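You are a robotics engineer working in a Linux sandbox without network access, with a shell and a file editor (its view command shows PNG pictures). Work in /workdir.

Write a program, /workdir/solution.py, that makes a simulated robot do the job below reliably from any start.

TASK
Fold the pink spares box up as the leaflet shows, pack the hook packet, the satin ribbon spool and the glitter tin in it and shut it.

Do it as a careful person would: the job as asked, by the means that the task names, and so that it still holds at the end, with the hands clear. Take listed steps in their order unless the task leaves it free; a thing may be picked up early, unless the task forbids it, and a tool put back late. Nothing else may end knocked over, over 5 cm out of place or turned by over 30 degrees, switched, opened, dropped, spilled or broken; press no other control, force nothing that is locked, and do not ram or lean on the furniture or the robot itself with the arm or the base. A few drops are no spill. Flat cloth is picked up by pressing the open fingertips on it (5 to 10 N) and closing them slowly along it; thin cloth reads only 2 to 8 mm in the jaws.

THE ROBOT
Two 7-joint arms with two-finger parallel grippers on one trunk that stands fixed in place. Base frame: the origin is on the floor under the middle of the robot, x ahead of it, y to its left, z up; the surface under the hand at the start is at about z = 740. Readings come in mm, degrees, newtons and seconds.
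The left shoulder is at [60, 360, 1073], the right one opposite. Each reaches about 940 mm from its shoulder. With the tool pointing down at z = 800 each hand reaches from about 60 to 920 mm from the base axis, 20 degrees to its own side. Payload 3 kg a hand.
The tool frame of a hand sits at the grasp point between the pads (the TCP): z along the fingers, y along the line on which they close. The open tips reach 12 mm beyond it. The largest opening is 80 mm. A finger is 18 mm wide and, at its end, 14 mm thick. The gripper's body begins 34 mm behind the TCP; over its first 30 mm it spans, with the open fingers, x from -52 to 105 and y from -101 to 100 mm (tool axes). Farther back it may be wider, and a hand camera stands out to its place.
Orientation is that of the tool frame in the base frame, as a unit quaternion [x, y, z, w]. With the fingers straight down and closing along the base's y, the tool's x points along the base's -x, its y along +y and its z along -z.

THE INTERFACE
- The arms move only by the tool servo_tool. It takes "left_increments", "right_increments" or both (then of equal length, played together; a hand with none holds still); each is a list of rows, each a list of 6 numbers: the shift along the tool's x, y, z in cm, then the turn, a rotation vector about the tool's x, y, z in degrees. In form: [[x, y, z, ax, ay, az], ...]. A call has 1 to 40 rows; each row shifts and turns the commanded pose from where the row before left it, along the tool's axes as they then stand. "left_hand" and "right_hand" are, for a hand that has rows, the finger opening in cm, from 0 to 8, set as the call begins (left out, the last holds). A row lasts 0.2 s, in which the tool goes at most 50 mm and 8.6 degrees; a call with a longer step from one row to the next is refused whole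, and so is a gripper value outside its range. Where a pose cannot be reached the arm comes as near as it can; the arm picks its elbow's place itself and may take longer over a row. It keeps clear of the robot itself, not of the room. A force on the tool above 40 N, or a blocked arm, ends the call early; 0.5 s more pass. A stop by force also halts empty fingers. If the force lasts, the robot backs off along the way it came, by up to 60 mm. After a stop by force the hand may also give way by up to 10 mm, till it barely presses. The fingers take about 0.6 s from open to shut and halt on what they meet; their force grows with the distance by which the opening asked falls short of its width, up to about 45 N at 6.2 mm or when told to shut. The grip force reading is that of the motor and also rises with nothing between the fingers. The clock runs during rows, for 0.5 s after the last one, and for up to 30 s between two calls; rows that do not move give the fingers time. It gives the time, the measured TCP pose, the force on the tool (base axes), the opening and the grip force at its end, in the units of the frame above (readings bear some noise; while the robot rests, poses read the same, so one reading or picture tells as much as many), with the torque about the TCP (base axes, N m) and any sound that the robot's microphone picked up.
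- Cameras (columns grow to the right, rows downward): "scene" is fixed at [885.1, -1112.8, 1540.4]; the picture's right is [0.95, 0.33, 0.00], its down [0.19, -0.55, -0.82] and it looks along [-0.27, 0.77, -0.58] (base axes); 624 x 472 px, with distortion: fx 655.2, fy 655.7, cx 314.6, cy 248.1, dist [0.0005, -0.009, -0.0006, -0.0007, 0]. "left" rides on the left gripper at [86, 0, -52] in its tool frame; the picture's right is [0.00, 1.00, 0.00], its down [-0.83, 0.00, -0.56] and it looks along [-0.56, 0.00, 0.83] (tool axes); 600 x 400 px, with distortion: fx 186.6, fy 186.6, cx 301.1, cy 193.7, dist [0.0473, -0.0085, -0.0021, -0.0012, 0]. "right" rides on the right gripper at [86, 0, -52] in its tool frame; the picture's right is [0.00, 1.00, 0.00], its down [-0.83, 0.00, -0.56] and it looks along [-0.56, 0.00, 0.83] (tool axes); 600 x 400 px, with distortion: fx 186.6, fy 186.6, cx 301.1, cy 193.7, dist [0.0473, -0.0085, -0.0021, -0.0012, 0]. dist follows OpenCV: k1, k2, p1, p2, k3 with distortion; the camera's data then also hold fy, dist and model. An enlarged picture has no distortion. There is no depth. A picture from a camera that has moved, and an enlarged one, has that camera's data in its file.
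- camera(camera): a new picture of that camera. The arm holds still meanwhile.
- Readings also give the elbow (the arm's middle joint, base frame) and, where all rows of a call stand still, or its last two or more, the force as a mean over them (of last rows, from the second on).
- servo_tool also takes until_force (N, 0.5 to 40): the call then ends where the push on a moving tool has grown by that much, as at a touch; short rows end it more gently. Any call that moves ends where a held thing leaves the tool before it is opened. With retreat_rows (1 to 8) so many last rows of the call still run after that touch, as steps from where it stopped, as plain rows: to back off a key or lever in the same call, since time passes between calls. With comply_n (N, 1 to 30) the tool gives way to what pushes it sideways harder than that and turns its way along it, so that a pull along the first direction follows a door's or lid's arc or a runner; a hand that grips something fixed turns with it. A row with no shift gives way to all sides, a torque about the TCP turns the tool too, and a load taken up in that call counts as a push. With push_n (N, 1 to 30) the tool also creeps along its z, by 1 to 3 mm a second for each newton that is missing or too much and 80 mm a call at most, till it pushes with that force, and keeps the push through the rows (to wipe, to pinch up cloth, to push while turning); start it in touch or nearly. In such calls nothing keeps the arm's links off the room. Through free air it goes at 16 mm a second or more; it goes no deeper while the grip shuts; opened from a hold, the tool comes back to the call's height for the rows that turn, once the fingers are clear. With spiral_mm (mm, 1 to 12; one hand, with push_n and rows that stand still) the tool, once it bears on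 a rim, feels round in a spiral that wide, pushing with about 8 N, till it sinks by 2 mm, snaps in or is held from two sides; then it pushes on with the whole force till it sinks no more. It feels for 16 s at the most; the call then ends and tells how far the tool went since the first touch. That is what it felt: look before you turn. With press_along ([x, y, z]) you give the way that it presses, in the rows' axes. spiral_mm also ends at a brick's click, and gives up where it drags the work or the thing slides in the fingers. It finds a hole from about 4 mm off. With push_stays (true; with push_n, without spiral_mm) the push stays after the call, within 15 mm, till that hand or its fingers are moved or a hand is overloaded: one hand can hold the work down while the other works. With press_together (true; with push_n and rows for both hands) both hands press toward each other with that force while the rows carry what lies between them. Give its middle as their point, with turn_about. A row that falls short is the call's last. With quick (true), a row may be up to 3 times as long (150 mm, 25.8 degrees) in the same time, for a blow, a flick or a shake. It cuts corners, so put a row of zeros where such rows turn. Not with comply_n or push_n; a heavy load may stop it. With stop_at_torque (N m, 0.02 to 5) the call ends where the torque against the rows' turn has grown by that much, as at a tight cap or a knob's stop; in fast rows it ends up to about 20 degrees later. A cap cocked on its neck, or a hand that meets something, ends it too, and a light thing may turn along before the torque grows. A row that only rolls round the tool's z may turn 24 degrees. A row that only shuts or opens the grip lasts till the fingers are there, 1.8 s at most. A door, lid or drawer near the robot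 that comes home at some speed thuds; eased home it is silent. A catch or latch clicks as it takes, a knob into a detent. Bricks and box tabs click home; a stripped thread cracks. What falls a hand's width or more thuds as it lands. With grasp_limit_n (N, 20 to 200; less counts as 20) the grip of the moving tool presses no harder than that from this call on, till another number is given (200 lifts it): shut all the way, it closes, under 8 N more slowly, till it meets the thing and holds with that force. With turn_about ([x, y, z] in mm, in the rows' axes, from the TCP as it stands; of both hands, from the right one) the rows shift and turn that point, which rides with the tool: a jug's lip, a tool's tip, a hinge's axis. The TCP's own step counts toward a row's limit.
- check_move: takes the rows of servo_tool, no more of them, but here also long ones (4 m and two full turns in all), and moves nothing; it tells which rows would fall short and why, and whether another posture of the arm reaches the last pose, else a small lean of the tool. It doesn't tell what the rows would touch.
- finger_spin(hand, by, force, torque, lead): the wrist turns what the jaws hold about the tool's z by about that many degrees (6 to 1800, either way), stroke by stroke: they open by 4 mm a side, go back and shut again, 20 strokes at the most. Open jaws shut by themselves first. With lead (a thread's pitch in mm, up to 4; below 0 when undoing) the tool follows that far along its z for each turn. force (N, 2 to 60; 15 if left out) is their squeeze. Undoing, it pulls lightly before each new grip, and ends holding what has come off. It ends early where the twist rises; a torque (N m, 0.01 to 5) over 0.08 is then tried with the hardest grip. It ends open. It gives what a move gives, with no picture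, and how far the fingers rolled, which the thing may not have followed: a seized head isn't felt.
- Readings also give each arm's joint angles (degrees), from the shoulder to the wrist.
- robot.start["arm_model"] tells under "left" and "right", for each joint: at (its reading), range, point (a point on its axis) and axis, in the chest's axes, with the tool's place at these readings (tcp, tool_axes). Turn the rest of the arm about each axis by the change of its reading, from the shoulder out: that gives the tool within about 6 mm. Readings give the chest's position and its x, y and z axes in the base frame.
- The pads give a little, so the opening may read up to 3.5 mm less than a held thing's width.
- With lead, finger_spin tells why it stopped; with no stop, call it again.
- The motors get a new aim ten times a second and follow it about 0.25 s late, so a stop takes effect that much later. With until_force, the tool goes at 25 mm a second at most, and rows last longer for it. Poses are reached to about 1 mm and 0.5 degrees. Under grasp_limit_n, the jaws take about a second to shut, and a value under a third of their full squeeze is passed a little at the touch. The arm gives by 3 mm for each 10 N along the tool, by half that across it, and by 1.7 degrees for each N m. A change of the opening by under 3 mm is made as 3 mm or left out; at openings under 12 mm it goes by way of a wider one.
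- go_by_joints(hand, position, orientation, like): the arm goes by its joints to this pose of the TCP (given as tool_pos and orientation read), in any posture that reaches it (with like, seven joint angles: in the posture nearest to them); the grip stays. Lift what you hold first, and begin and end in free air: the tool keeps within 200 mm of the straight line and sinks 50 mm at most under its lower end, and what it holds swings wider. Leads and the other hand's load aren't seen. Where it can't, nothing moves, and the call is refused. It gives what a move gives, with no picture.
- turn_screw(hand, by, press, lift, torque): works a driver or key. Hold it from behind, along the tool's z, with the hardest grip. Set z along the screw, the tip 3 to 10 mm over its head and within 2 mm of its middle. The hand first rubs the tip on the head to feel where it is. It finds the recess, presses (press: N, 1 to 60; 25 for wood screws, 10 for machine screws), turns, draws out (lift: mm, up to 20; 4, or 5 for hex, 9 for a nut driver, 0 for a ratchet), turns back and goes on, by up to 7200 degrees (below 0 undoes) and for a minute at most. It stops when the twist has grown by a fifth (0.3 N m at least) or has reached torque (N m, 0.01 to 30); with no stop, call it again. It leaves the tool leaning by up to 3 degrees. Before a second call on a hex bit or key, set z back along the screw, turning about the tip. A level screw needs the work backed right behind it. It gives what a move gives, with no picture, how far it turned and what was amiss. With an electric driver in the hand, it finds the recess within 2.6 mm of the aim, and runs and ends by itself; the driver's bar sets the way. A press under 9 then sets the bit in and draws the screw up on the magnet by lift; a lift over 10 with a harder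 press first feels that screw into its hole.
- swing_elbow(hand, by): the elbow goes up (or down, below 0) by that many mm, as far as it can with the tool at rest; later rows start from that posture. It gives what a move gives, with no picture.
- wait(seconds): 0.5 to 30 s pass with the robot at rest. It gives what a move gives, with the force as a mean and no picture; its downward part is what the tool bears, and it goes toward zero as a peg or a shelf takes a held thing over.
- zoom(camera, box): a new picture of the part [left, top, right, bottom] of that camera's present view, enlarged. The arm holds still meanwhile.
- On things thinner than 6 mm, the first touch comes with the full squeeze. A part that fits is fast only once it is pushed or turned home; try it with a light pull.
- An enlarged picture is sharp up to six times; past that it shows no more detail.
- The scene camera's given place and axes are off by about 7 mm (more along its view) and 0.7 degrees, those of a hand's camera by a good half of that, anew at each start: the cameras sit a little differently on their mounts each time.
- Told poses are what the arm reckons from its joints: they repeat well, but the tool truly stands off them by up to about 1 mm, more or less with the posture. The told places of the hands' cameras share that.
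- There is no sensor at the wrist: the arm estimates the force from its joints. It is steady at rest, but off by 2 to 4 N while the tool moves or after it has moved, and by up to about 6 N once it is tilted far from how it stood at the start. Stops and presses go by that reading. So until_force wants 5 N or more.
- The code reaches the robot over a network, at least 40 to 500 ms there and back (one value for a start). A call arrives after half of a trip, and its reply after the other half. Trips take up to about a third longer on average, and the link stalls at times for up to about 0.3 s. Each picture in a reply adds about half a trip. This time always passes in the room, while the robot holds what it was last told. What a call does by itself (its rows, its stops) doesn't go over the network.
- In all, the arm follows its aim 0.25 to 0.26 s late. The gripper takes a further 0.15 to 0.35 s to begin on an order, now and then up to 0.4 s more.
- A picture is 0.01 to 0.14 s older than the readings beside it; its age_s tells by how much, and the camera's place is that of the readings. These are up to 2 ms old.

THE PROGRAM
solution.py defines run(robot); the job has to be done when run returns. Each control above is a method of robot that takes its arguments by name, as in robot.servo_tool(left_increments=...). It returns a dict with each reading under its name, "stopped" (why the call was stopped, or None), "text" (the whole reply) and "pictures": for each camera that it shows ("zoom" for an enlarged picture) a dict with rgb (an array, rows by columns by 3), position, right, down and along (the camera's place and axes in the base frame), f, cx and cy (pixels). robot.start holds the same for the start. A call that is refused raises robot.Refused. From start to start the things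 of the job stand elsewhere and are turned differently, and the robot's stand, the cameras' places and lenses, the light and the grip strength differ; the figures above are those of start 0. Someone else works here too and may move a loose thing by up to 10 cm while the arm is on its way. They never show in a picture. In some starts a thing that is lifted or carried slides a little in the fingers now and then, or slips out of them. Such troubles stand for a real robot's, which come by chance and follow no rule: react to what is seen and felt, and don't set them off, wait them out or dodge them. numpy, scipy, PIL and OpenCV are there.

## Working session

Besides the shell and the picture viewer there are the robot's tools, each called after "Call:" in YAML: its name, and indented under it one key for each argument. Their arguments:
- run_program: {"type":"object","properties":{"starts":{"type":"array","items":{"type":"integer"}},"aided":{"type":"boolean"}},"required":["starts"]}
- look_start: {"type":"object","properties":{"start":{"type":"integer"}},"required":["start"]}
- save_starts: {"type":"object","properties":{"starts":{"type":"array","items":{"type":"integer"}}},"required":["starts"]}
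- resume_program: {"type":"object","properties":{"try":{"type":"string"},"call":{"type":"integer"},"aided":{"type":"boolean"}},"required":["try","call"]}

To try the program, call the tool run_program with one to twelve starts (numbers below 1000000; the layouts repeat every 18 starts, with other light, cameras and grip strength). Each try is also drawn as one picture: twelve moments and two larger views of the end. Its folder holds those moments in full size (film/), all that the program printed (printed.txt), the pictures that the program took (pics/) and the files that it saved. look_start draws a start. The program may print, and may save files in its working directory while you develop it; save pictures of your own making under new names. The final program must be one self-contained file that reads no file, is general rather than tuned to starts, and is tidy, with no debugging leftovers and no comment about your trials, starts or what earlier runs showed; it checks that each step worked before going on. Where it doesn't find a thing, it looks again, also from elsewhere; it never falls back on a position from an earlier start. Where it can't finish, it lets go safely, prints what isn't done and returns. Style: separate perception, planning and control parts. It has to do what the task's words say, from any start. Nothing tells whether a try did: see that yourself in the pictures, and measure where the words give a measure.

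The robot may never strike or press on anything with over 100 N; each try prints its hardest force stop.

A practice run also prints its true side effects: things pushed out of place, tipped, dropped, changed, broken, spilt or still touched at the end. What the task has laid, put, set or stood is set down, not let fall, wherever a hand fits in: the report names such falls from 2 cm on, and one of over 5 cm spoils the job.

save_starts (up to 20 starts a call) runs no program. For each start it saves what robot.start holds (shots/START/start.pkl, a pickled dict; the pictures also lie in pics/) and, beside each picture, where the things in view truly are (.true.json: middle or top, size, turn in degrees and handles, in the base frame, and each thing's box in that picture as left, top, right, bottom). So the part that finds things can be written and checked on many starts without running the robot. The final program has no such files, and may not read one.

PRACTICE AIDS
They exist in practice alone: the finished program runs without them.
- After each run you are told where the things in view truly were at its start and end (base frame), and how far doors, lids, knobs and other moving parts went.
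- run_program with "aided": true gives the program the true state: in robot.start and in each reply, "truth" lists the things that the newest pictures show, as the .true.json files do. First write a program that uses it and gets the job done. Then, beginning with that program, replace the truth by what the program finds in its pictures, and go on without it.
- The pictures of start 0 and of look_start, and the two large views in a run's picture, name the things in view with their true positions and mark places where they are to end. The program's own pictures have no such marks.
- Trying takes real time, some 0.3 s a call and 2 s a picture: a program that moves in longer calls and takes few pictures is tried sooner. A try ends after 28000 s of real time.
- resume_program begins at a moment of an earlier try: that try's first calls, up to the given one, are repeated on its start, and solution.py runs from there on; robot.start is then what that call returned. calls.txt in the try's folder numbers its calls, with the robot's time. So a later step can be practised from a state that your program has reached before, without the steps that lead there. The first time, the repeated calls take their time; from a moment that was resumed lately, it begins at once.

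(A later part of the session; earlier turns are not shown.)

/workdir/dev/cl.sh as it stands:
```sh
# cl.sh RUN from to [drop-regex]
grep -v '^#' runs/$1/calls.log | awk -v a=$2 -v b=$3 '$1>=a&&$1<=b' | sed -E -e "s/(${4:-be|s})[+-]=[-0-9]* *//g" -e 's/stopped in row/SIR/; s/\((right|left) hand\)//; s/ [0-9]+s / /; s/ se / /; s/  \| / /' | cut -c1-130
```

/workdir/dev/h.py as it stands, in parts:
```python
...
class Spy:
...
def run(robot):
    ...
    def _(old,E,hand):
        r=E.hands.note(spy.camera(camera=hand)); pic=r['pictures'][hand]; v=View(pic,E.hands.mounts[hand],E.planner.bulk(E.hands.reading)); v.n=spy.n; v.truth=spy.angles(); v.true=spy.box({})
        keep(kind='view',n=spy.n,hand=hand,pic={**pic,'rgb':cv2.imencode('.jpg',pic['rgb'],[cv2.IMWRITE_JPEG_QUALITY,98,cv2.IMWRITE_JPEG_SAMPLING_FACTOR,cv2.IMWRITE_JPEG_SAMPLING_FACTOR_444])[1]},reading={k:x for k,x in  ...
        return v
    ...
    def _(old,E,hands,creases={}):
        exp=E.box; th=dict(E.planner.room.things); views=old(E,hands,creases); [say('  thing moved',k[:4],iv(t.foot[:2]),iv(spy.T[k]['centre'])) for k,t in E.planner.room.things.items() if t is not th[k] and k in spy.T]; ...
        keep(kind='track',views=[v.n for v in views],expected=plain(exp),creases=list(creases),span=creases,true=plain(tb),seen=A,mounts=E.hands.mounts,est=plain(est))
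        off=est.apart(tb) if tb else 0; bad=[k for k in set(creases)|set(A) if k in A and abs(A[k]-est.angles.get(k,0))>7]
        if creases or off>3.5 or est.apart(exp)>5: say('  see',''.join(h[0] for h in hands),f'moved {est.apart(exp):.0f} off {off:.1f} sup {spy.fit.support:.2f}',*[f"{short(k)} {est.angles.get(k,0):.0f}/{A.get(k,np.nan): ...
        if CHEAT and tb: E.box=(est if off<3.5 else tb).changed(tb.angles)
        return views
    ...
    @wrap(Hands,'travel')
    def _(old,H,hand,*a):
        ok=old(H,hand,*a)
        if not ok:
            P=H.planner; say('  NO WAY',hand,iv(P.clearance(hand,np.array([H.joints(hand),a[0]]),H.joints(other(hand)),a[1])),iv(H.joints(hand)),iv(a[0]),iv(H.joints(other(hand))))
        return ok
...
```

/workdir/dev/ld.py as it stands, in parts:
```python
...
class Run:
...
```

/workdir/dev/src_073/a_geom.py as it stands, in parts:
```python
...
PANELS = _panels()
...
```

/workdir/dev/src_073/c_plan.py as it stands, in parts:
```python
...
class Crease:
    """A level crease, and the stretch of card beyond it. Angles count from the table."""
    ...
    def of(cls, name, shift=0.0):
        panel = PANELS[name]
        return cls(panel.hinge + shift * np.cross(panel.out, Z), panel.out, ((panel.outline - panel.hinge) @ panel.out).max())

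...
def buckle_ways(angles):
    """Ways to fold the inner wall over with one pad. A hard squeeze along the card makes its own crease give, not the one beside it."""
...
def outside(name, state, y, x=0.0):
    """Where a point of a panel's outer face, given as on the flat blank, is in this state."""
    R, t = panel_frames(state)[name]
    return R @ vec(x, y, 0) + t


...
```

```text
truly, parts that move: pink spares box right lid wing turns from 90 (shut) to 0 (open) degrees: 0 at the start, 0 to 157.3 on the way, 90.8 at the end; pink spares box right back ear turns from 90 (shut) to 0 (open) degrees: 0 at the start, -63.6 to 141.9 on the way, 89.5 at the end; pink spares box lid turns from 90 (shut) to 0 (open) degrees: -0 at the start, -0.2 to 92.8 on the way, 92.8 at the end; pink spares box lid flap turns from 90 (shut) to 0 (open) degrees: -0 at the start, -0 to 101.6 on the way, 86.9 at the end; pink spares box left side turns from 90 (shut) to 0 (open) degrees: -0 at the start, -0 to 156.1 on the way, 89.3 at the end; pink spares box back wall turns from 90 (shut) to 0 (open) degrees: -0 at the start, -3.9 to 87.5 on the way, 87.5 at the end; pink spares box left back ear turns from 90 (shut) to 0 (open) degrees: 0 at the start, -62.8 to 144.8 on the way, 89.4 at the end; pink spares box left front ear turns from 90 (shut) to 0 (open) degrees: -0 at the start, -55.4 to 146.6 on the way, 89.6 at the end

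start 102: the program ran to its end; ended at 1185 s after 594 calls; force stops 2, the hardest at 40 N; side effects: none; picture: runs/073_start102/film.png
truly, at the start (base frame, mm): pink spares box middle [577.0, -263.0, 741.0], turned 79.0 degrees; hook packet middle [820.0, -224.0, 749.0], turned 51.0 degrees; pink spares box inside top [575.0, -263.0, 743.0], turned 79.0 degrees; satin ribbon spool middle [582.0, -18.0, 749.0], turned -137.0 degrees; glitter tin middle [704.0, -90.0, 749.0], turned -34.0 degrees; pink spares box right back ear middle [509.0, -135.0, 741.0], turned to 0.0 degrees (shut 90.0, open 0.0); pink spares box right lid wing middle [418.0, -128.0, 741.0], turned to 0.0 degrees (shut 90.0, open 0.0); pink spares box left back ear middle [464.0, -354.0, 741.0], turned to 0.0 degrees (shut 90.0, open 0.0); pink spares box left side middle [554.0, -373.0, 741.0], turned to -0.0 degrees (shut 90.0, open 0.0); pink spares box left lid wing middle [378.0, -326.0, 741.0], turned to 0.0 degrees (shut 90.0, open 0.0); pink spares box right side middle [599.0, -153.0, 741.0], turned to -0.0 degrees (shut 90.0, open 0.0); pink spares box back wall middle [486.0, -245.0, 741.0], turned to -0.0 degrees (shut 90.0, open 0.0); pink spares box lid middle [401.0, -227.0, 741.0], turned to -0.0 degrees (shut 90.0, open 0.0); box leaflet middle [805.0, 17.0, 873.0], turned -46.0 degrees; pink spares box left front ear middle [645.0, -391.0, 741.0], turned to -0.0 degrees (shut 90.0, open 0.0); pink spares box front wall middle [667.0, -281.0, 741.0], turned to -0.0 degrees (shut 90.0, open 0.0)
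truly, at the end (base frame, mm): pink spares box middle [590.0, -180.0, 741.0], turned 75.0 degrees; pink spares box inside top [588.0, -179.0, 743.0], turned 75.0 degrees; pink spares box left lid wing middle [564.0, -258.0, 774.0], turned to 89.1 degrees (shut 90.0, open 0.0); pink spares box left side middle [567.0, -264.0, 767.0], turned to 89.3 degrees (shut 90.0, open 0.0); pink spares box lid middle [583.0, -178.0, 793.0], turned to 92.4 degrees (shut 90.0, open 0.0); pink spares box back wall middle [524.0, -162.0, 767.0], turned to 87.5 degrees (shut 90.0, open 0.0); pink spares box wall top middle [651.0, -196.0, 793.0], turned to 88.3 degrees (shut 90.0, open 0.0); pink spares box right back ear middle [544.0, -107.0, 767.0], turned to 89.5 degrees (shut 90.0, open 0.0); pink spares box lid flap middle [643.0, -194.0, 772.0], turned to 87.2 degrees (shut 90.0, open 0.0); pink spares box inner wall middle [647.0, -195.0, 768.0], turned to 90.9 degrees (shut 90.0, open 0.0); pink spares box front wall middle [654.0, -197.0, 767.0], turned to 89.4 degrees (shut 90.0, open 0.0); pink spares box right lid wing middle [607.0, -100.0, 774.0], turned to 90.1 degrees (shut 90.0, open 0.0); pink spares box right side middle [613.0, -96.0, 767.0], turned to 89.3 degrees (shut 90.0, open 0.0); pink spares box right front ear middle [666.0, -141.0, 767.0], turned to 89.6 degrees (shut 90.0, open 0.0)
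truly, parts that move: pink spares box right back ear turns from 90 (shut) to 0 (open) degrees: 0 at the start, -57.4 to 143 on the way, 89.5 at the end; pink spares box right lid wing turns from 90 (shut) to 0 (open) degrees: 0 at the start, 0 to 156 on the way, 90.1 at the end; pink spares box left back ear turns from 90 (shut) to 0 (open) degrees: 0 at the start, -63.7 to 143.4 on the way, 89.5 at the end; pink spares box left side turns from 90 (shut) to 0 (open) degrees: -0 at the start, -0 to 156.4 on the way, 89.3 at the end; pink spares box left lid wing turns from 90 (shut) to 0 (open) degrees: 0 at the start, 0 to 154.3 on the way, 89.1 at the end; pink spares box right side turns from 90 (shut) to 0 (open) degrees: -0 at the start, -0 to 156.2 on the way, 89.3 at the end; pink spares box back wall turns from 90 (shut) to 0 (open) degrees: -0 at the start, -2.8 to 87.5 on the way, 87.5 at the end; pink spares box lid turns from 90 (shut) to 0 (open) degrees: -0 at the start, -0.2 to 92.4 on the way, 92.4 at the end
```

```bash
cd /workdir; for s in 96 97 103 106 100 95 102 92 104 68; do echo == $s; sed -n '/FOLD THE INNER/,/LIFT THE FRONT/p' runs/073_start$s/log.txt | grep -v "FOLD THE INNER" | cut -c1-120 | head -14; done
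```

```text
== 96
#192 356s   CUT 3
#193 357s   FAILED r cost 1 hold [45 104] [10 -0 -2]
#195 357s   see lr moved 3 off 1.4 sup 0.75 inner -1/41 top -1/0 front 1/0
#203 371s   REVIEW off 0.3 sup 0.92 inner -1/40 top 31/0 front -0/0
#220 407s   FAILED r cost 1 hold [52 104] [-10 0 0]
#222 407s   see lr moved 1 off 1.5 sup 0.83 inner 1/41 top 33/1 front 1/-0
#234 428s   REVIEW off 0.3 sup 0.89 inner 1/41 top 33/1 front 0/0
#253 467s   FAILED r cost 3 hold [-45 104] [10 -0 2]
#255 467s   see lr moved 2 off 1.2 sup 0.83 inner 2/41 top 34/1 front 0/-0
#267 488s   REVIEW off 0.5 sup 0.92 inner 2/41 top 34/1 front -1/0
#286 528s   FAILED r cost 7 hold [-45 104] [10 -0 2]
#288 528s   see lr moved 2 off 1.0 sup 0.79 inner 3/41 top 34/1 front -0/-0
#300 549s   REVIEW off 0.5 sup 0.92 inner 3/40 top 34/1 front -1/0
#300 549s MOVE [0 0] -20 26s
== 97
#197 419s   CUT 2
#198 420s ! r stopped in row 4 (left hand): F at 40 N 
#201 425s   FAILED r cost 1 hold [45 104] [10 -0 -2]
#203 425s   see lr moved 4 off 0.9 sup 0.79 inner 2/32 top 2/-0 front 2/0
#210 441s   REVIEW off 0.9 sup 0.91 inner 2/32 top 19/-0 front 2/0
#226 482s   FAILED r cost 2 hold [52 104] [-10 0 0]
#228 482s   see lr moved 2 off 1.4 sup 0.79 inner 3/32 top 21/0 front 2/0
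#240 509s   REVIEW off 1.5 sup 0.91 inner 3/32 top 21/0 front 1/0
#256 549s   FAILED r cost 6 hold [45 104] [10 -0 -2]
#258 549s   see lr moved 2 off 0.9 sup 0.82 inner 4/32 top 21/0 front 1/0
#268 570s   REVIEW off 1.4 sup 0.91 inner 4/32 top 21/0 front 1/0
#268 570s MOVE [0 0] -20 28s
#278 611s   ok l cost 0
#279 611s   see l moved 37 off 1.9 sup 0.89 inner 4/32 top 21/0
== 103
#185 371s   ok r cost 1 hold [52 104] [10 -0 0]
#187 371s   see lr moved 8 off 1.7 sup 0.79 inner 23/29 top 1/-0 front 3/0
#197 386s   REVIEW off 0.7 sup 0.91 inner 23/nan top 1/-0 front 1/0
#213 422s   FAILED r cost 3 hold [59 104] [-10 0 -2]
#215 422s   see lr moved 1 off 2.5 sup 0.87 inner 24/29 top 2/0 front 1/0
#225 441s   REVIEW off 1.2 sup 0.89 inner 24/29 top 2/0 front 1/0
#242 473s   FAILED r cost 6 hold [-59 104] [10 -0 -2]
#244 473s   see lr moved 2 off 1.6 sup 0.83 inner 25/29 top 2/-0 front 2/2
#252 486s   REVIEW off 1.2 sup 0.87 inner 25/29 top 2/-0 front 2/2
#268 523s   FAILED r cost 16 hold [-52 104] [-10 0 0]
#270 523s   see lr moved 1 off 2.1 sup 0.87 inner 25/29 top 3/-0 front 2/2
#280 541s   REVIEW off 1.0 sup 0.91 inner 25/29 top 3/-0 front 2/2
#280 541s MOVE [40 0] 0 7s
#288 568s   ok l cost 0
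== 106
#178 347s   CUT 1
#179 349s   FAILED r cost 1 hold [52 104] [10 -0 0]
#181 349s   see lr moved 5 off 1.0 sup 0.81 inner -0/14 top 0/-1 front 5/0
#189 362s   REVIEW off 1.6 sup 0.87 inner 0/nan top 1/-1 front 5/0
#209 414s   ok r cost 4 hold [-52 104] [-10 0 0]
#211 414s   see lr moved 3 off 1.1 sup 0.77 inner 19/16 top -5/1 front 22/20
#222 435s   REVIEW off 1.6 sup 0.90 inner 19/16 top -5/1 front 22/20
#238 471s   FAILED r cost 9 hold [52 104] [-10 0 0]
#240 471s   see lr moved 1 off 1.0 sup 0.77 inner 20/16 top -4/1 front 20/19
#251 491s   REVIEW off 1.5 sup 0.93 inner 20/16 top -4/1 front 20/19
#266 524s   FAILED r cost 12 hold [-59 104] [10 -0 -2]
#268 524s   see lr moved 2 off 1.1 sup 0.85 inner 20/16 top -4/1 front 20/19
#277 540s   REVIEW off 1.1 sup 0.92 inner 20/16 top -4/1 front 20/19
#277 540s MOVE none 101s
== 100
#186 378s   CUT 3
#187 379s   FAILED r cost 1 hold [45 104] [10 -0 -2]
#189 379s   see lr moved 6 off 1.1 sup 0.76 inner 42/43 top 3/0 front 1/0
#197 394s   REVIEW off 1.4 sup 0.91 inner 42/43 top 3/0 front 0/0
#214 432s   FAILED r cost 1 hold [52 104] [-10 0 0]
#216 432s   see lr moved 1 off 1.8 sup 0.86 inner 42/43 top 2/1 front 1/-0
#228 455s   REVIEW off 1.2 sup 0.89 inner 42/43 top 2/1 front 1/0
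#247 496s   FAILED r cost 3 hold [-45 104] [10 -0 2]
#249 496s   see lr moved 1 off 0.6 sup 0.87 inner 42/43 top 2/1 front 1/1
#261 519s   REVIEW off 1.3 sup 0.88 inner 42/43 top 2/1 front 1/1
#284 575s   ok r cost 6 hold [-45 104] [10 -0 2]
#286 575s   see lr moved 1 off 0.8 sup 0.90 inner 80/86 top 8/2 front 3/3
#286 575s LIFT THE FRONT WALL
== 95
#205 417s   ok r cost 2 hold [52 104] [10 -0 0]
#207 417s   see lr moved 3 off 1.1 sup 0.82 inner 77/81 top 5/1 front 2/0
#207 417s LIFT THE FRONT WALL
== 102
#200 415s   ok r cost 1 hold [45 104] [10 -0 -2]
#202 415s   see lr moved 5 off 0.9 sup 0.80 inner 77/81 top 5/1 front 1/0
#202 415s LIFT THE FRONT WALL
== 92
#189 395s   ok l cost 1 hold [52 104] [10 -0 0]
#191 395s   see lr moved 7 off 0.5 sup 0.90 inner 77/80 top 5/1 front -1/0
#191 395s LIFT THE FRONT WALL
== 104
#182 434s ! r stopped in row 3 (right hand): F at 40 N 
#199 467s   CUT 2
#200 469s   FAILED l cost 1 hold [52 104] [10 -0 0]
#202 469s   see lr moved 5 off 1.5 sup 0.74 inner 4/19 top 2/-1 front 0/0
#218 508s   REVIEW off 0.7 sup 0.92 inner 5/nan top 9/-1 front 1/0
#238 563s   ok l cost 1 hold [59 104] [-10 0 -2]
#240 563s   see lr moved 6 off 1.0 sup 0.90 inner 77/79 top 5/1 front -0/0
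#240 563s LIFT THE FRONT WALL
== 68
#211 489s   ok l cost 1 hold [52 104] [10 -0 0]
#213 489s   see lr moved 6 off 1.8 sup 0.92 inner 76/79 top 4/1 front 0/0
#213 489s LIFT THE FRONT WALL
```

```bash
cd /workdir && sed -n '/PICK/,$p' runs/073_start68/log.txt | cut -c1-170; cat runs/073_start68/printed.txt | tail -5
```

```text
#555 1206s PICK hook packet
#557 1216s   spot hook True [781 -233] [780 -233 749]
#562 1226s   ok r cost 1
#562 1226s    ('right', (1, 11)) cost 2 37.0
#574 1251s   in box hook [42 2] [40 1 12]
#574 1251s PICK satin ribbon spool
#579 1265s   spot sati True [639 -31] [636 -33 749]
#584 1274s   ok l cost 0
#584 1274s    ('left', (0, 0)) cost 1 48.8
#593 1294s   in box sati [-21 30] [-20 31 12]
#593 1294s PICK glitter tin
#598 1306s   spot glit True [750 -148] [749 -149 749]
#603 1317s   ok r cost 0
#603 1317s CRASH ttr(cls,name,lambda *a,**k:f(old,*a,**k))
                                                          ~^^^^^^^^^^^^
  File "solution.py", line 2214, in _
    say('PICK',name); r=old(J,name); say('  ',r and (r.pick.hand,tuple(r.grip)),f'cost {spy.transfer.cost:.0f}',r and J.hands.width(r.pick.hand)); return r
                        ~~~^^^^^^^^
  File "solution.py", line 2058, in pick
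    self.put_back(pick, self.box)
    ~~~~~~~~~~~~~^^^^^^^^^^^^^^^^
  File "solution.py", line 2067, in put_back
    self.hands.travel(pick.hand, pick.postures[-1], self.box, pace=35)
    ~~~~~~~~~~~~~~~~~^^^^^^^^^^^^^^^^^^^^^^^^^^^^^^^^^^^^^^^^^^^^^^^^^
  File "solution.py", line 2150, in <lambda>
    old=getattr(cls,name); setattr(cls,name,lambda *a,**k:f(old,*a,**k))
                                                          ~^^^^^^^^^^^^
TypeError: run.<locals>._() got an unexpected keyword argument 'pace'

#606 1323s end real 2155
```

```bash
cd /workdir && sed -i 's/def _(old,H,hand,\*a):\n        ok=old(H,hand,\*a)/X/' dev/h.py && python3 - <<'E'
s=open('/workdir/dev/h.py').read()
s=s.replace("def _(old,H,hand,*a):\n        ok=old(H,hand,*a)","def _(old,H,hand,*a,**k):\n        ok=old(H,hand,*a,**k)")
open('/workdir/dev/h.py','w').write(s)
E
echo 103; sh dev/cl.sh 073_start103 172 186 'be|s|fe';  sh dev/cl.sh 073_start103 206 213 'be|s|fe'; echo 102; sh dev/cl.sh 073_start102 190 200 'be|s|fe'; echo 100;  sh dev/cl.sh 073_start100 207 214 'be|s|fe'; sh dev/cl.sh 073_start100 273 284 'be|s|fe'; echo 106; sh dev/cl.sh 073_start106 198 209 'be|s|fe'; echo 104; sh dev/cl.sh 073_start104 228 238 'be|s|fe'; echo 68;  sh dev/cl.sh 073_start68 597 604 'be|s|fe'; grep -h -A3 "FOLD THE INNER" runs/0{66,67,68,70,72}_*/log.txt | grep "see lr" | sed 's/.*inner/inner/' | sort | uniq -c
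```

```text
103
172 go r 0 [-203 65 347] F [-0 1 -0] w30 H24 [620 -191 51] 
173 r 11 [-0 -145 139] F [0 1 -0] w30 H24 [620 -191 51] 
176 r 1 [-2 -145 139] F [-0 1 0] w80 H24 [620 -191 51] 
177 r 4 [-0 -142 36] F [-0 1 -1] w80 H24 [620 -191 51] 
178 r 5 [0 -136 14] F [1 -1 1] w80 H24 [620 -191 51] 
179 r 4 [-2 -134 15] F [2 -8 1] w80 H25 [619 -191 51] 
180 r 5 [-4 -127 15] F [-2 -22 2] w80 H30 [614 -188 50] 
181 r 6 [-4 -112 49] F [-8 -14 9] w80 H27 [613 -187 50] inner=33 top=12
182 r 8 [-2 -93 61] F [-4 -6 10] w80 H28 [613 -187 50] inner=64 top=8
183 r 13 [-0 -52 51] F [0 1 2] w80 H24 [615 -189 50] inner=29 
184 wa r 0 [0 -52 51] F [0 0 1] w80 H24 [615 -189 50] inner=29 
185 r 10 [-1 -102 152] F [1 3 1] w80 H26 [615 -189 50] inner=29 
206 r 10 [-16 -140 156] F [1 0 1] w80 H24 [616 -189 50] inner=29 
209 r 4 [-16 -136 53] F [2 -0 -1] w80 H23 [616 -189 50] inner=29 
210 r 5 [-16 -131 30] F [2 1 -0] w80 H24 [616 -189 50] inner=29 
211 r 4 [-16 -124 33] F [3 -6 3] w80 H25 [616 -189 50] inner=37 top=2
212 r 5 [-16 -96 30] F [2 -4 1] w80 H24 [616 -189 50] front=9 inner=46 top=7
213 r 4 [-2 -99 131] F [2 -1 -2] w80 H25 [616 -189 50] inner=29 
102
191 r 1 [-2 -145 139] F [-0 2 2] w80 H24 [575 -264 78] 
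192 r 4 [-0 -141 37] F [-1 1 1] w80 H26 [575 -264 78] 
193 r 5 [-1 -136 15] F [-2 -1 2] w80 H24 [575 -264 78] 
194 r 4 [-1 -135 15] F [-3 -9 1] w80 H25 [575 -264 78] 
195 r 5 [-4 -128 16] F [-5 -21 1] w80 H27 [568 -264 77] 
196 r 6 [-4 -114 49] F [-8 -15 10] w80 H28 [567 -264 77] inner=31 top=13
197 r 8 [-3 -99 60] F [-7 -7 10] w80 H27 [567 -264 77] inner=56 top=10
198 r 13 [-0 -54 52] F [-2 -2 4] w80 H26 [569 -264 77] front=3 inner=138 top=10
199 wa r 0 [-1 -54 52] F [-3 -2 3] w80 H24 [569 -264 77] front=3 inner=139 top=10
200 r 10 [-1 -103 152] F [-1 1 1] w80 H24 [570 -264 77] inner=81 
100
207 r 10 [1 -133 166] F [-0 -0 0] w80 H24 [587 -163 74] inner=43 
210 r 4 [1 -129 64] F [-1 1 -0] w80 H26 [587 -163 74] inner=43 
211 r 5 [1 -123 41] F [0 -1 -1] w80 H26 [587 -163 74] inner=43 
212 r 4 [0 -116 42] F [-1 -3 1] w80 H26 [587 -163 74] inner=51 
213 r 5 [1 -102 40] F [-1 -2 0] w80 H26 [587 -163 74] front=2 inner=62 top=4
214 r 4 [0 -106 133] F [-0 0 -2] w80 H24 [587 -163 74] inner=43 
273 r 18 [-15 -132 169] F [-1 1 -0] w80 H25 [586 -162 74] inner=43 
276 r 4 [-14 -128 65] F [-1 -1 0] w80 H23 [586 -162 74] inner=43 
277 r 5 [-15 -122 44] F [-1 -1 0] w80 H24 [586 -162 74] inner=43 
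278 r 4 [-14 -116 44] F [-2 -2 1] w80 H24 [586 -162 74] inner=51 
279 r 5 [-15 -104 44] F [-1 -4 2] w80 H23 [586 -162 74] inner=64 top=4
280 r 6 [-15 -89 43] F [-1 -2 1] w80 H24 [586 -162 74] front=3 inner=76 top=7
281 r 8 [-15 -74 52] F [-1 -6 -0] w80 H24 [586 -162 74] front=14 inner=90 top=11
282 r 13 [-15 -48 53] F [-1 -2 1] w80 H24 [586 -162 74] front=8 inner=147 top=8
283 wa r 0 [-15 -47 53] F [-1 -2 2] w80 H24 [586 -162 74] front=7 inner=147 top=8
284 r 10 [-15 -96 149] F [-1 -0 -1] w80 H23 [586 -162 74] front=3 inner=86 
106
198 r 15 [-0 -144 139] F [1 0 1] w80 H24 [636 -157 38] inner=14 
201 r 4 [1 -142 36] F [1 -1 2] w80 H25 [636 -157 38] inner=14 
202 r 5 [1 -136 15] F [1 -2 4] w80 H25 [636 -157 38] inner=14 
203 r 4 [1 -133 15] F [1 -8 3] w80 H25 [636 -157 38] inner=14 
204 r 5 [1 -127 19] F [4 -24 7] w80 H29 [634 -154 38] inner=19 
205 r 6 [1 -96 42] F [-0 -5 -0] w80 H27 [634 -154 38] front=15 inner=30 top=9
206 r 8 [0 -78 57] F [-0 -4 1] w80 H25 [634 -155 38] front=35 inner=31 top=10
207 r 13 [2 -73 67] F [-1 -29 26] w80 H27 [634 -154 38] front=42 inner=22 top=8
208 wa r 0 [3 -73 67] F [-0 -28 25] w80 H29 [634 -153 39] front=42 inner=22 top=8
209 r 10 [0 -105 153] F [1 0 1] w80 H24 [634 -155 38] front=20 inner=16 
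104
230 l 4 [-7 -141 46] F [-0 0 -0] w80 H24 [487 -160 -147] inner=19 
231 l 5 [-7 -135 22] F [-0 -1 -1] w80 H23 [487 -160 -147] inner=19 
232 l 4 [-8 -132 22] F [-1 -8 1] w80 H23 [487 -160 -147] inner=18 
233 l 5 [-10 -126 20] F [-3 -24 5] w80 H27 [491 -165 -148] inner=17 
234 l 6 [-8 -110 39] F [-1 -6 2] w80 H28 [491 -166 -148] inner=41 top=10
235 l 8 [-7 -90 53] F [-1 -3 1] w80 H27 [491 -165 -148] front=5 inner=60 top=12
236 l 13 [-8 -57 52] F [0 -3 0] w80 H26 [491 -164 -148] front=3 inner=134 top=11
237 wa r 0 [58 109 16] F [3 8 25] w79 H3 [491 -164 -148] front=3 inner=136 top=10
238 l 10 [-7 -107 150] F [0 -1 -0] w80 H26 [491 -164 -148] inner=79 
68
597 r 15 [-215 172 129] F [-2 0 0] w47 H2 [476 -122 -147] back=38 flap=58 w+=92 w-=91
599 r 1 [-215 172 129] F [-2 -0 -0] w61 H2 [476 -122 -147] back=38 flap=58 w+=92 w-=91
600 r 5 [-217 170 46] F [-1 -0 0] w61 H2 [476 -122 -147] back=38 flap=58 w-=91
601 r 2 [-217 170 20] F [-2 1 3] w61 H2 [476 -122 -147] back=38 flap=58 w-=91
602 r 1 [-217 170 20] F [-2 1 3] w0 H2 [476 -122 -147] back=38 flap=58 w-=91
603 r 4 [-217 170 109] F [1 2 -1] w0 H2 [476 -122 -147] back=38 flap=58 w+=92 w-=91
604 r 12 [84 148 346] F [-1 0 1] w0 H2 [476 -122 -147] back=38 flap=58 inner=93 top=86 w+=92 w-=91
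      1 inner 41/26 top -18/0 front 3/1
      1 inner 42/26 top -18/0 front 2/0
      1 inner 42/26 top -19/0 front 3/-0
      1 inner 42/26 top -19/0 front 3/0
      1 inner 42/26 top -20/0 front 3/0
      1 inner 43/26 top -20/0 front 3/0
      1 inner 43/30 top -15/1 front 19/17
      1 inner 44/26 top -20/0 front 2/-0
      1 inner 44/30 top -16/1 front 16/14
      1 inner 46/30 top -14/1 front 18/18
      1 inner 74/80 top 2/1 front 6/0
      1 inner 74/81 top 4/1 front 5/0
      1 inner 74/82 top 3/1 front 7/1
      1 inner 75/78 top 3/1 front 2/0
      1 inner 75/78 top 4/1 front 1/0
      1 inner 75/80 top 4/1 front 3/0
      1 inner 76/78 top 4/1 front -0/0
      1 inner 76/78 top 4/1 front 1/0
      1 inner 76/78 top 4/2 front -1/0
      1 inner 76/79 top 3/1 front 2/0
      1 inner 76/79 top 4/1 front -0/1
      4 inner 76/79 top 4/1 front 1/0
      1 inner 76/79 top 4/1 front 2/0
      1 inner 76/79 top 4/2 front 1/0
      2 inner 76/80 top 4/1 front 1/0
      1 inner 76/82 top 4/1 front 3/0
      1 inner 76/82 top 5/1 front 4/0
      1 inner 77/78 top 5/1 front -1/0
      1 inner 77/79 top 5/1 front 0/0
      1 inner 77/80 top 5/1 front 0/0
      2 inner 77/80 top 5/1 front 1/0
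      1 inner 77/80 top 5/1 front 1/0 be+ -15/-28
      1 inner 77/81 top 5/1 front -1/0
      1 inner 77/81 top 5/1 front 0/0
      4 inner 77/81 top 5/1 front 1/0
      1 inner 77/81 top 5/1 front 1/0 be+ -21/-28
      1 inner 77/81 top 5/1 front 1/0 be+ -21/-29
      2 inner 77/81 top 5/1 front 2/0
      1 inner 77/81 top 5/2 front 2/0
      2 inner 77/82 top 5/1 front 1/0
      1 inner 77/82 top 5/1 front 2/0
      1 inner 78/80 top 6/1 front 2/3
      1 inner 78/82 top 5/1 front 1/0
      1 inner 8/10 top -2/-1 front 2/0
```

```bash
cd /workdir/dev && export OMP_NUM_THREADS=1 OPENBLAS_NUM_THREADS=1 && cat > t1.py <<'E'
exec(open('/workdir/dev/ld.py').read())
import glob,re
w=buckle_ways({})[0]
for l in w.legs[2:7]: print([tuple(k.p[1:].round().astype(int).tolist()) for k in l.keys])
print(PANELS['inner'].hinge,Crease.of('inner').length,PANELS['top'].hinge,PANELS['front'].hinge)
rows=[]
for f in sorted(glob.glob('/workdir/runs/06[6-9]*/calls.log')+glob.glob('/workdir/runs/07*/calls.log')):
    L=open(f).read().split('FOLD THE INNER WALL OVER')
    if len(L)<2: continue
    L=[l for l in L[1].splitlines() if l[:1].isdigit()]
    for i in range(len(L)-4):
        if [l.split()[4] for l in L[i:i+5]]==['4','5','6','8','13']:
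            g=lambda l:' '.join(re.findall(r'\[\S+ (\S+ \S+)\]',l)[:2][k] for k in (0,1))+' a'+'+'.join(re.findall(r'(?:inner|top)=(\S+)',l))
            rows.append(f.split('/')[3][1:]+' '+L[i].split()[3]+' | '+' | '.join(g(l) for l in L[i+1:i+4])+' | '+g(L[i+4]).split('a')[1]); break
print('\n'.join(rows))
E
python t1.py
```

```text
[(-136, 14), (-136, 14), (-136, 14), (-136, 14)]
[(-136, 13), (-136, 13), (-136, 13), (-136, 13), (-136, 13)]
[(-134, 18), (-134, 23), (-133, 28), (-131, 33), (-129, 37), (-126, 42)]
[(-126, 42), (-126, 42), (-126, 42), (-124, 45), (-121, 48), (-118, 51), (-115, 54), (-111, 56)]
[(-105, 57), (-101, 56), (-95, 56), (-91, 55), (-87, 54), (-84, 54), (-80, 54), (-77, 54), (-74, 53), (-70, 51), (-67, 49), (-64, 47), (-62, 44)]
[   0.  -125.     1.5] 49.0 [   0.  -118.     1.5] [  0.  -66.5   1.5]
66_start0 r | -128 14 -26 1 a | -114 48 -17 11 a29+13 | -99 60 -6 8 a55+10 | 138+9
66_start10 r | -128 16 -19 -2 a | -114 49 -16 8 a30+14 | -99 60 -9 6 a55+12 | 138+9
66_start12 r | -127 16 -22 1 a | -113 49 -15 8 a30+14 | -98 61 -7 6 a56+11 | 139+9
66_start3 r | -129 14 -23 -1 a | -117 48 -18 7 a28+14 | -103 59 -8 6 a51+12 | 140+9
66_start5 l | -124 16 -19 0 a | -109 49 -15 8 a32+13 | -94 60 -7 7 a57+10 | 138+9
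66_start6 r | -130 16 -25 2 a | -118 48 -16 9 a28+14 | -102 60 -8 8 a54+11 | 139+9
66_start8 r | -127 17 -24 0 a | -110 47 -12 7 a39+12 | -86 57 -4 1 a66+12 | 134+11
67_start20 l | -131 14 -26 13 a | -119 42 -22 9 a20+14 | -105 57 -8 3 a44+14 | 134+10
67_start22 r | -129 14 -25 -1 a | -116 47 -14 8 a31+14 | -96 58 -5 2 a60+13 | 134+11
67_start23 l | -126 16 -22 -0 a | -111 49 -12 7 a31+14 | -92 56 -2 1 a60+12 | 134+11
67_start24 r | -130 16 -22 1 a | -117 49 -15 9 a30+14 | -101 60 -8 9 a56+11 | 139+9
67_start26 r | -130 16 -25 -1 a | -116 49 -16 8 a30+14 | -101 61 -8 7 a56+11 | 140+9
67_start29 r | -128 14 -24 -1 a | -109 47 -12 8 a40+11 | -88 58 -6 3 a70+10 | 135+11
67_start30 r | -128 17 -24 0 a | -113 49 -13 9 a32+14 | -96 61 -6 8 a60+11 | 138+9
67_start32 l | -130 14 -25 12 a | -117 43 -21 9 a22+13 | -100 56 -4 2 a50+14 | 133+11
67_start33 r | -128 17 -24 -0 a | -113 49 -16 8 a32+13 | -98 60 -6 6 a58+10 | 138+9
67_start34 r | -129 14 -24 1 a | -108 44 -10 5 a41+13 | -85 57 -4 2 a69+12 | 134+11
68_start19 r | -129 15 -24 -2 a | -113 50 -15 10 a35+12 | -93 63 -4 8 a69+8 | 142+8
68_start20 l | -131 14 -26 12 a | -120 42 -23 8 a20+14 | -106 56 -7 2 a44+14 | 134+10
68_start23 r | -128 16 -23 1 a | -103 46 -4 4 a50+12 | -79 58 -2 2 a75+12 | 138+10
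68_start31 r | -128 16 -25 0 a | -115 49 -17 9 a30+14 | -99 60 -8 8 a56+11 | 141+9
68_start36 r | -128 14 -24 -1 a | -108 44 -7 3 a41+13 | -85 58 -4 1 a61+13 | 133+11
68_start39 r | -127 17 -23 1 a | -106 45 -10 3 a44+13 | -86 58 -5 2 a61+13 | 134+11
68_start45 r | -126 14 -23 6 a | -113 46 -19 10 a24+14 | -98 59 -6 9 a51+11 | 139+9
68_start46 r | -129 16 -24 0 a | -115 49 -17 8 a30+14 | -101 60 -9 8 a54+11 | 138+9
68_start53 r | -130 14 -24 2 a | -116 48 -17 11 a30+13 | -88 57 -3 2 a66+12 | 134+10
70_start54 r | -129 15 -25 1 a | -113 46 -10 6 a35+13 | -93 58 -6 4 a64+11 | 135+11
70_start58 r | -130 15 -26 1 a | -119 47 -18 9 a25+14 | -105 60 -9 6 a50+12 | 140+8
70_start60 r | -129 16 -24 -0 a | -116 48 -17 9 a28+15 | -102 59 -8 5 a52+12 | 138+9
70_start62 r | -130 16 -25 2 a | -114 47 -15 10 a35+13 | -95 57 -4 5 a59+13 | 134+11
70_start64 r | -129 17 -24 1 a | -115 50 -16 10 a31+14 | -100 60 -6 9 a57+11 | 139+9
70_start65 r | -127 14 -23 -1 a | -105 46 -6 4 a43+13 | -82 56 -2 -2 a72+11 | 136+10
70_start66 r | -127 17 -25 2 a | -113 49 -17 11 a31+13 | -68 56 -2 1 a10 | 10
70_start68 l | -130 14 -26 15 a | -119 42 -21 10 a20+14 | -106 56 -6 6 a42+14 | 52+9
70_start69 r | -128 16 -23 -1 a | -111 48 -12 7 a37+12 | -86 56 -3 5 a70+12 | 137+11
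70_start70 r | -127 15 -25 1 a | -114 48 -19 9 a30+13 | -99 60 -8 6 a55+11 | 140+8
72_start68 l | -129 14 -27 14 a | -119 42 -23 10 a20+14 | -105 57 -9 6 a43+14 | 54+9
72_start73 r | -128 15 -24 -2 a | -113 50 -15 11 a35+12 | -95 62 -6 9 a64+9 | 141+9
72_start74 l | -130 14 -27 14 a | -119 43 -22 9 a21+14 | -104 57 -5 1 a46+13 | 133+10
72_start75 r | -131 15 -25 2 a | -118 47 -17 9 a27+15 | -103 57 -9 4 a52+14 | 134+11
72_start77 r | -128 15 -26 1 a | -114 49 -15 10 a29+14 | -97 62 -8 9 a58+10 | 141+9
72_start79 r | -129 16 -24 -0 a | -114 50 -15 8 a32+13 | -98 61 -7 5 a58+11 | 140+8
72_start81 r | -127 14 -23 4 a | -112 46 -18 11 a26+14 | -97 59 -9 8 a52+11 | 137+9
72_start84 r | -129 16 -24 -1 a | -115 49 -16 9 a30+14 | -100 60 -8 8 a54+11 | 138+9
72_start85 r | -128 16 -23 -0 a | -113 49 -16 9 a32+13 | -97 61 -7 6 a59+10 | 139+9
72_start89 r | -129 15 -25 5 a | -107 44 -5 5 a43+12 | -79 56 -3 1 a71+13 | 135+10
73_start102 r | -128 16 -21 1 a | -114 49 -15 10 a31+13 | -99 60 -7 10 a56+10 | 138+10
73_start103 r | -127 15 -22 2 a | -112 49 -14 9 a33+12 | -93 61 -6 10 a64+8 | 29
73_start68 l | -130 14 -26 14 a | -119 42 -23 9 a20+14 | -106 57 -8 7 a44+13 | 136+9
73_start92 l | -128 14 -25 10 a | -116 43 -20 12 a23+14 | -101 58 -7 6 a49+12 | 137+9
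73_start95 r | -128 17 -23 1 a | -113 50 -16 9 a31+13 | -97 62 -8 9 a59+11 | 140+9
```

```bash
cd /workdir/dev && export OMP_NUM_THREADS=1 OPENBLAS_NUM_THREADS=1 && sed -n '/^def fit_box/,$p' ../src/b_see.py && cat > t1.py <<'E'
exec(open('/workdir/dev/ld.py').read())
import glob
for f in sorted(glob.glob('/workdir/runs/07[03]*/')):
    r=Run(f.split('/')[3]); out=[]
    k=[i for i,t in enumerate(r.tracks) if 'inner' in t['creases']][0]
    for t in r.tracks[k-1:k+1]+[t for t in r.tracks[k+1:k+4]]:
        a=t['est'][3]; s=t['seen']
        out.append(f"{outside('inner',a,-174)[2]:.0f}/{outside('inner',s,-174)[2] if 'inner' in s else -1:.0f}")
    print(r.name,*out)
E
python t1.py
```

```text
def fit_box(views, box, reaches, play, loose={}, calibrate=False):
    """Fits the box's place, its loose creases and, if asked, the cameras' mounts to pictures, each with a play about its present value."""
    mounts = list({id(view.mount): view.mount for view in views}.values()) if calibrate else []
    guess = np.concatenate([box.origin[:2], [box.yaw], [box.angles.get(name, 0) for name in loose], *[0 * m for m in mounts]])
    spread = np.concatenate([[play, play, play / 2.5], list(loose.values()), *[MOUNT_PLAY] * len(mounts)])
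    values = np.concatenate([guess[:3 + len(loose)], *mounts])

    def unpack(values):
        fitted = Box(*values[:3], {**box.angles, **dict(zip(loose, values[3:]))})
        return fitted, {id(mount): m for mount, m in zip(mounts, values[3 + len(loose):].reshape(-1, len(MOUNT_PLAY)))}

    def misses(values):
        fitted, offsets = unpack(values)
        placed = folded(fitted, edges.panels, edges.points)
        pixels = [view.project(placed[owner == i], offsets.get(id(view.mount))) for i, view in enumerate(views)]
        return ((np.concatenate(pixels) - edges.pixels) * edges.normals).sum(1)

    for reach in reaches:
        matches = [find_edges(view, unpack(values)[0], reach) for view in views]
        edges, owner = Edges(*map(np.concatenate, zip(*matches))), np.repeat(np.arange(len(views)), [len(m.found) for m in matches])
        group = owner * len(PANELS) + edges.panels
        share = edges.found * 12 / (np.bincount(group, minlength=1)[group] + 8)       # the errors along one panel are much alike
        slopes = np.array([misses(values + 0.05 * step) for step in np.eye(len(values))]) - misses(values)
        slopes /= 0.05
        for _ in range(4):
            error = misses(values)
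            weight, pull = share / (1 + (error / (0.25 * reach)) ** 2), 1 / (spread ** 2 + (values - guess) ** 2 / 3)
            stiffness = (slopes * weight) @ slopes.T + np.diag(pull)
            values = values - np.linalg.solve(stiffness, (slopes * weight) @ error + pull * (values - guess))
        for mount in mounts:
            mount[:] = unpack(values)[1][id(mount)]
    count = (edges.found & (np.abs(misses(values)) < 1.5)).sum()
    return Fit(unpack(values)[0], count, count / (len(owner) + 10))


def search_box(views, box, reach, turns):
    """The place of the box that explains the pink in the pictures best, from a search over the table."""
    cell, half = 4.0, 330
    plan, z = Plan(box.origin, reach + half, cell), box.origin[2] + CARD
    scores = np.zeros((len(turns), plan.count, plan.count))
    for view in views:
        eye = view.camera()[0]
        evidence = plan.warp(view, (2 * view.pink - 1) * view.clear, z)
        for i, turn in enumerate(turns):
            shape = np.zeros((2 * int(half / cell) + 1,) * 2, np.uint8)
            for name, (R, t) in world_frames(Box(*box.origin[:2], box.yaw + turn, box.angles, box.origin[2])).items():
                corners = PANELS[name].outline @ R.T + t
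                shadow = eye + (corners - eye) * ((eye[2] - z) / np.maximum(eye[2] - corners[:, 2:], 30))
                cv2.fillConvexPoly(shape, np.round((shadow - box.origin)[:, :2] / cell + int(half / cell)).astype(np.int32), 1)
            scores[i] += cv2.filter2D(evidence, -1, 2.0 * shape - cv2.dilate(shape, np.ones((9, 9))), borderType=cv2.BORDER_CONSTANT)
    edge = int(half / cell)
    scores = scores[:, edge:-edge, edge:-edge]
    i, row, column = np.unravel_index(scores.argmax(), scores.shape)
    return Box(*plan.place(column + edge, row + edge), box.yaw + turns[i], box.angles, box.origin[2])


def mismatch(views, box):
    """How many pixels of the pictures differ from what they should show of the box."""
    total = 0.0
    for view in views:
        pixels = np.mgrid[0.5:view.size[0]:2, 0.5:view.size[1]:2].T
        seen, clear = (sample(image, pixels) for image in (view.pink, view.clear))
        total += 4 * (cv2.GaussianBlur((cast(view, box, pixels)[1] - seen) * clear, (0, 0), 1.2) ** 2).sum()
    return total


def follow_box(views, box, span):
    """The box as the pictures show it, starting from how it is believed to be. Span gives some creases before and after a stroke."""
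    def fitted(box, play, slack):
        loose = {name: slack if name in span else 1 for name in {**box.angles, **span} if name not in box.locked()}
        return fit_box(views, box, (12, 6, 3), play, loose)

    fit = fitted(box, 2.5, 3)
    if fit.support < 0.75 or fit.box.apart(box) > 6:
        fit = max(fit, fitted(search_box(views, box, 130, np.arange(-40, 41, 5.0)), 8, 3), key=lambda fit: fit.support * fit.count ** 0.3)
    if span:
        old, new = np.array(list(span.values())).T
        count = int(np.abs(new - old).max() / 6) + 1
        rivals = [fit.box.changed(zip(span, old + (new - old) * k / count)) for k in range(count + 3)]
        rival = fitted(min(rivals, key=partial(mismatch, views)), 2.5, 10)
        if mismatch(views, rival.box) < mismatch(views, fit.box) - CLEARLY:
            return rival
    return fit


def study_box(views, box, creases):
    """The box as the pictures show it, when some of its creases may stand at any angle."""
    fit = follow_box(views, box, {})
    if box.locked():
        sprung = fit_box(views, fit.box.changed(SPRUNG), (12, 6, 3), 8, dict.fromkeys(SPRUNG, 10))
        fit = sprung if mismatch(views, sprung.box) < mismatch(views, fit.box) - 8 * CLEARLY else fit
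    for name in [name for name in PANELS if name in creases] * 2:
        rivals = sorted((fit.box.changed({name: angle}) for angle in range(-30, 125, 8)), key=partial(mismatch, views))
        for rival in [fit_box(views, rival, (12, 6, 3), 2.5, dict.fromkeys(creases, 10)) for rival in rivals[:4]]:
            if mismatch(views, rival.box) < mismatch(views, fit.box) - CLEARLY / 2:
                fit = rival
    return fit
070_start54 0/1 52/50 51/50 71/70 72/70
070_start58 0/0 52/50 52/50 72/71 72/71
070_start60 0/1 51/50 51/50 72/71 72/71
070_start62 0/1 51/50 51/50 72/71 72/71
070_start64 0/0 52/51 52/51 72/72 73/72
070_start65 0/1 52/50 52/50 71/68 71/68
070_start66 0/0 8/8 9/-1 8/8 50/50
070_start68 0/0 45/45 23/-1 20/22 22/22
070_start69 0/1 51/50 51/50 72/71 72/71
070_start70 0/0 53/51 53/51 74/71 74/71
073_start100 0/1 37/34 36/-1 35/34 35/35
073_start102 0/0 52/50 51/50 74/73 74/73
073_start103 0/0 26/24 23/-1 23/24 24/24
073_start104 0/1 6/15 15/-1 14/15 50/50
073_start106 0/0 9/11 10/-1 9/11 52/50
073_start68 0/0 50/50 50/50 75/73 74/73
073_start92 0/1 49/50 50/50 71/71 72/71
073_start95 0/0 52/50 52/50 74/71 74/71
073_start96 0/1 0/33 30/-1 31/32 33/33
073_start97 0/1 8/27 24/-1 24/27 26/27
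```

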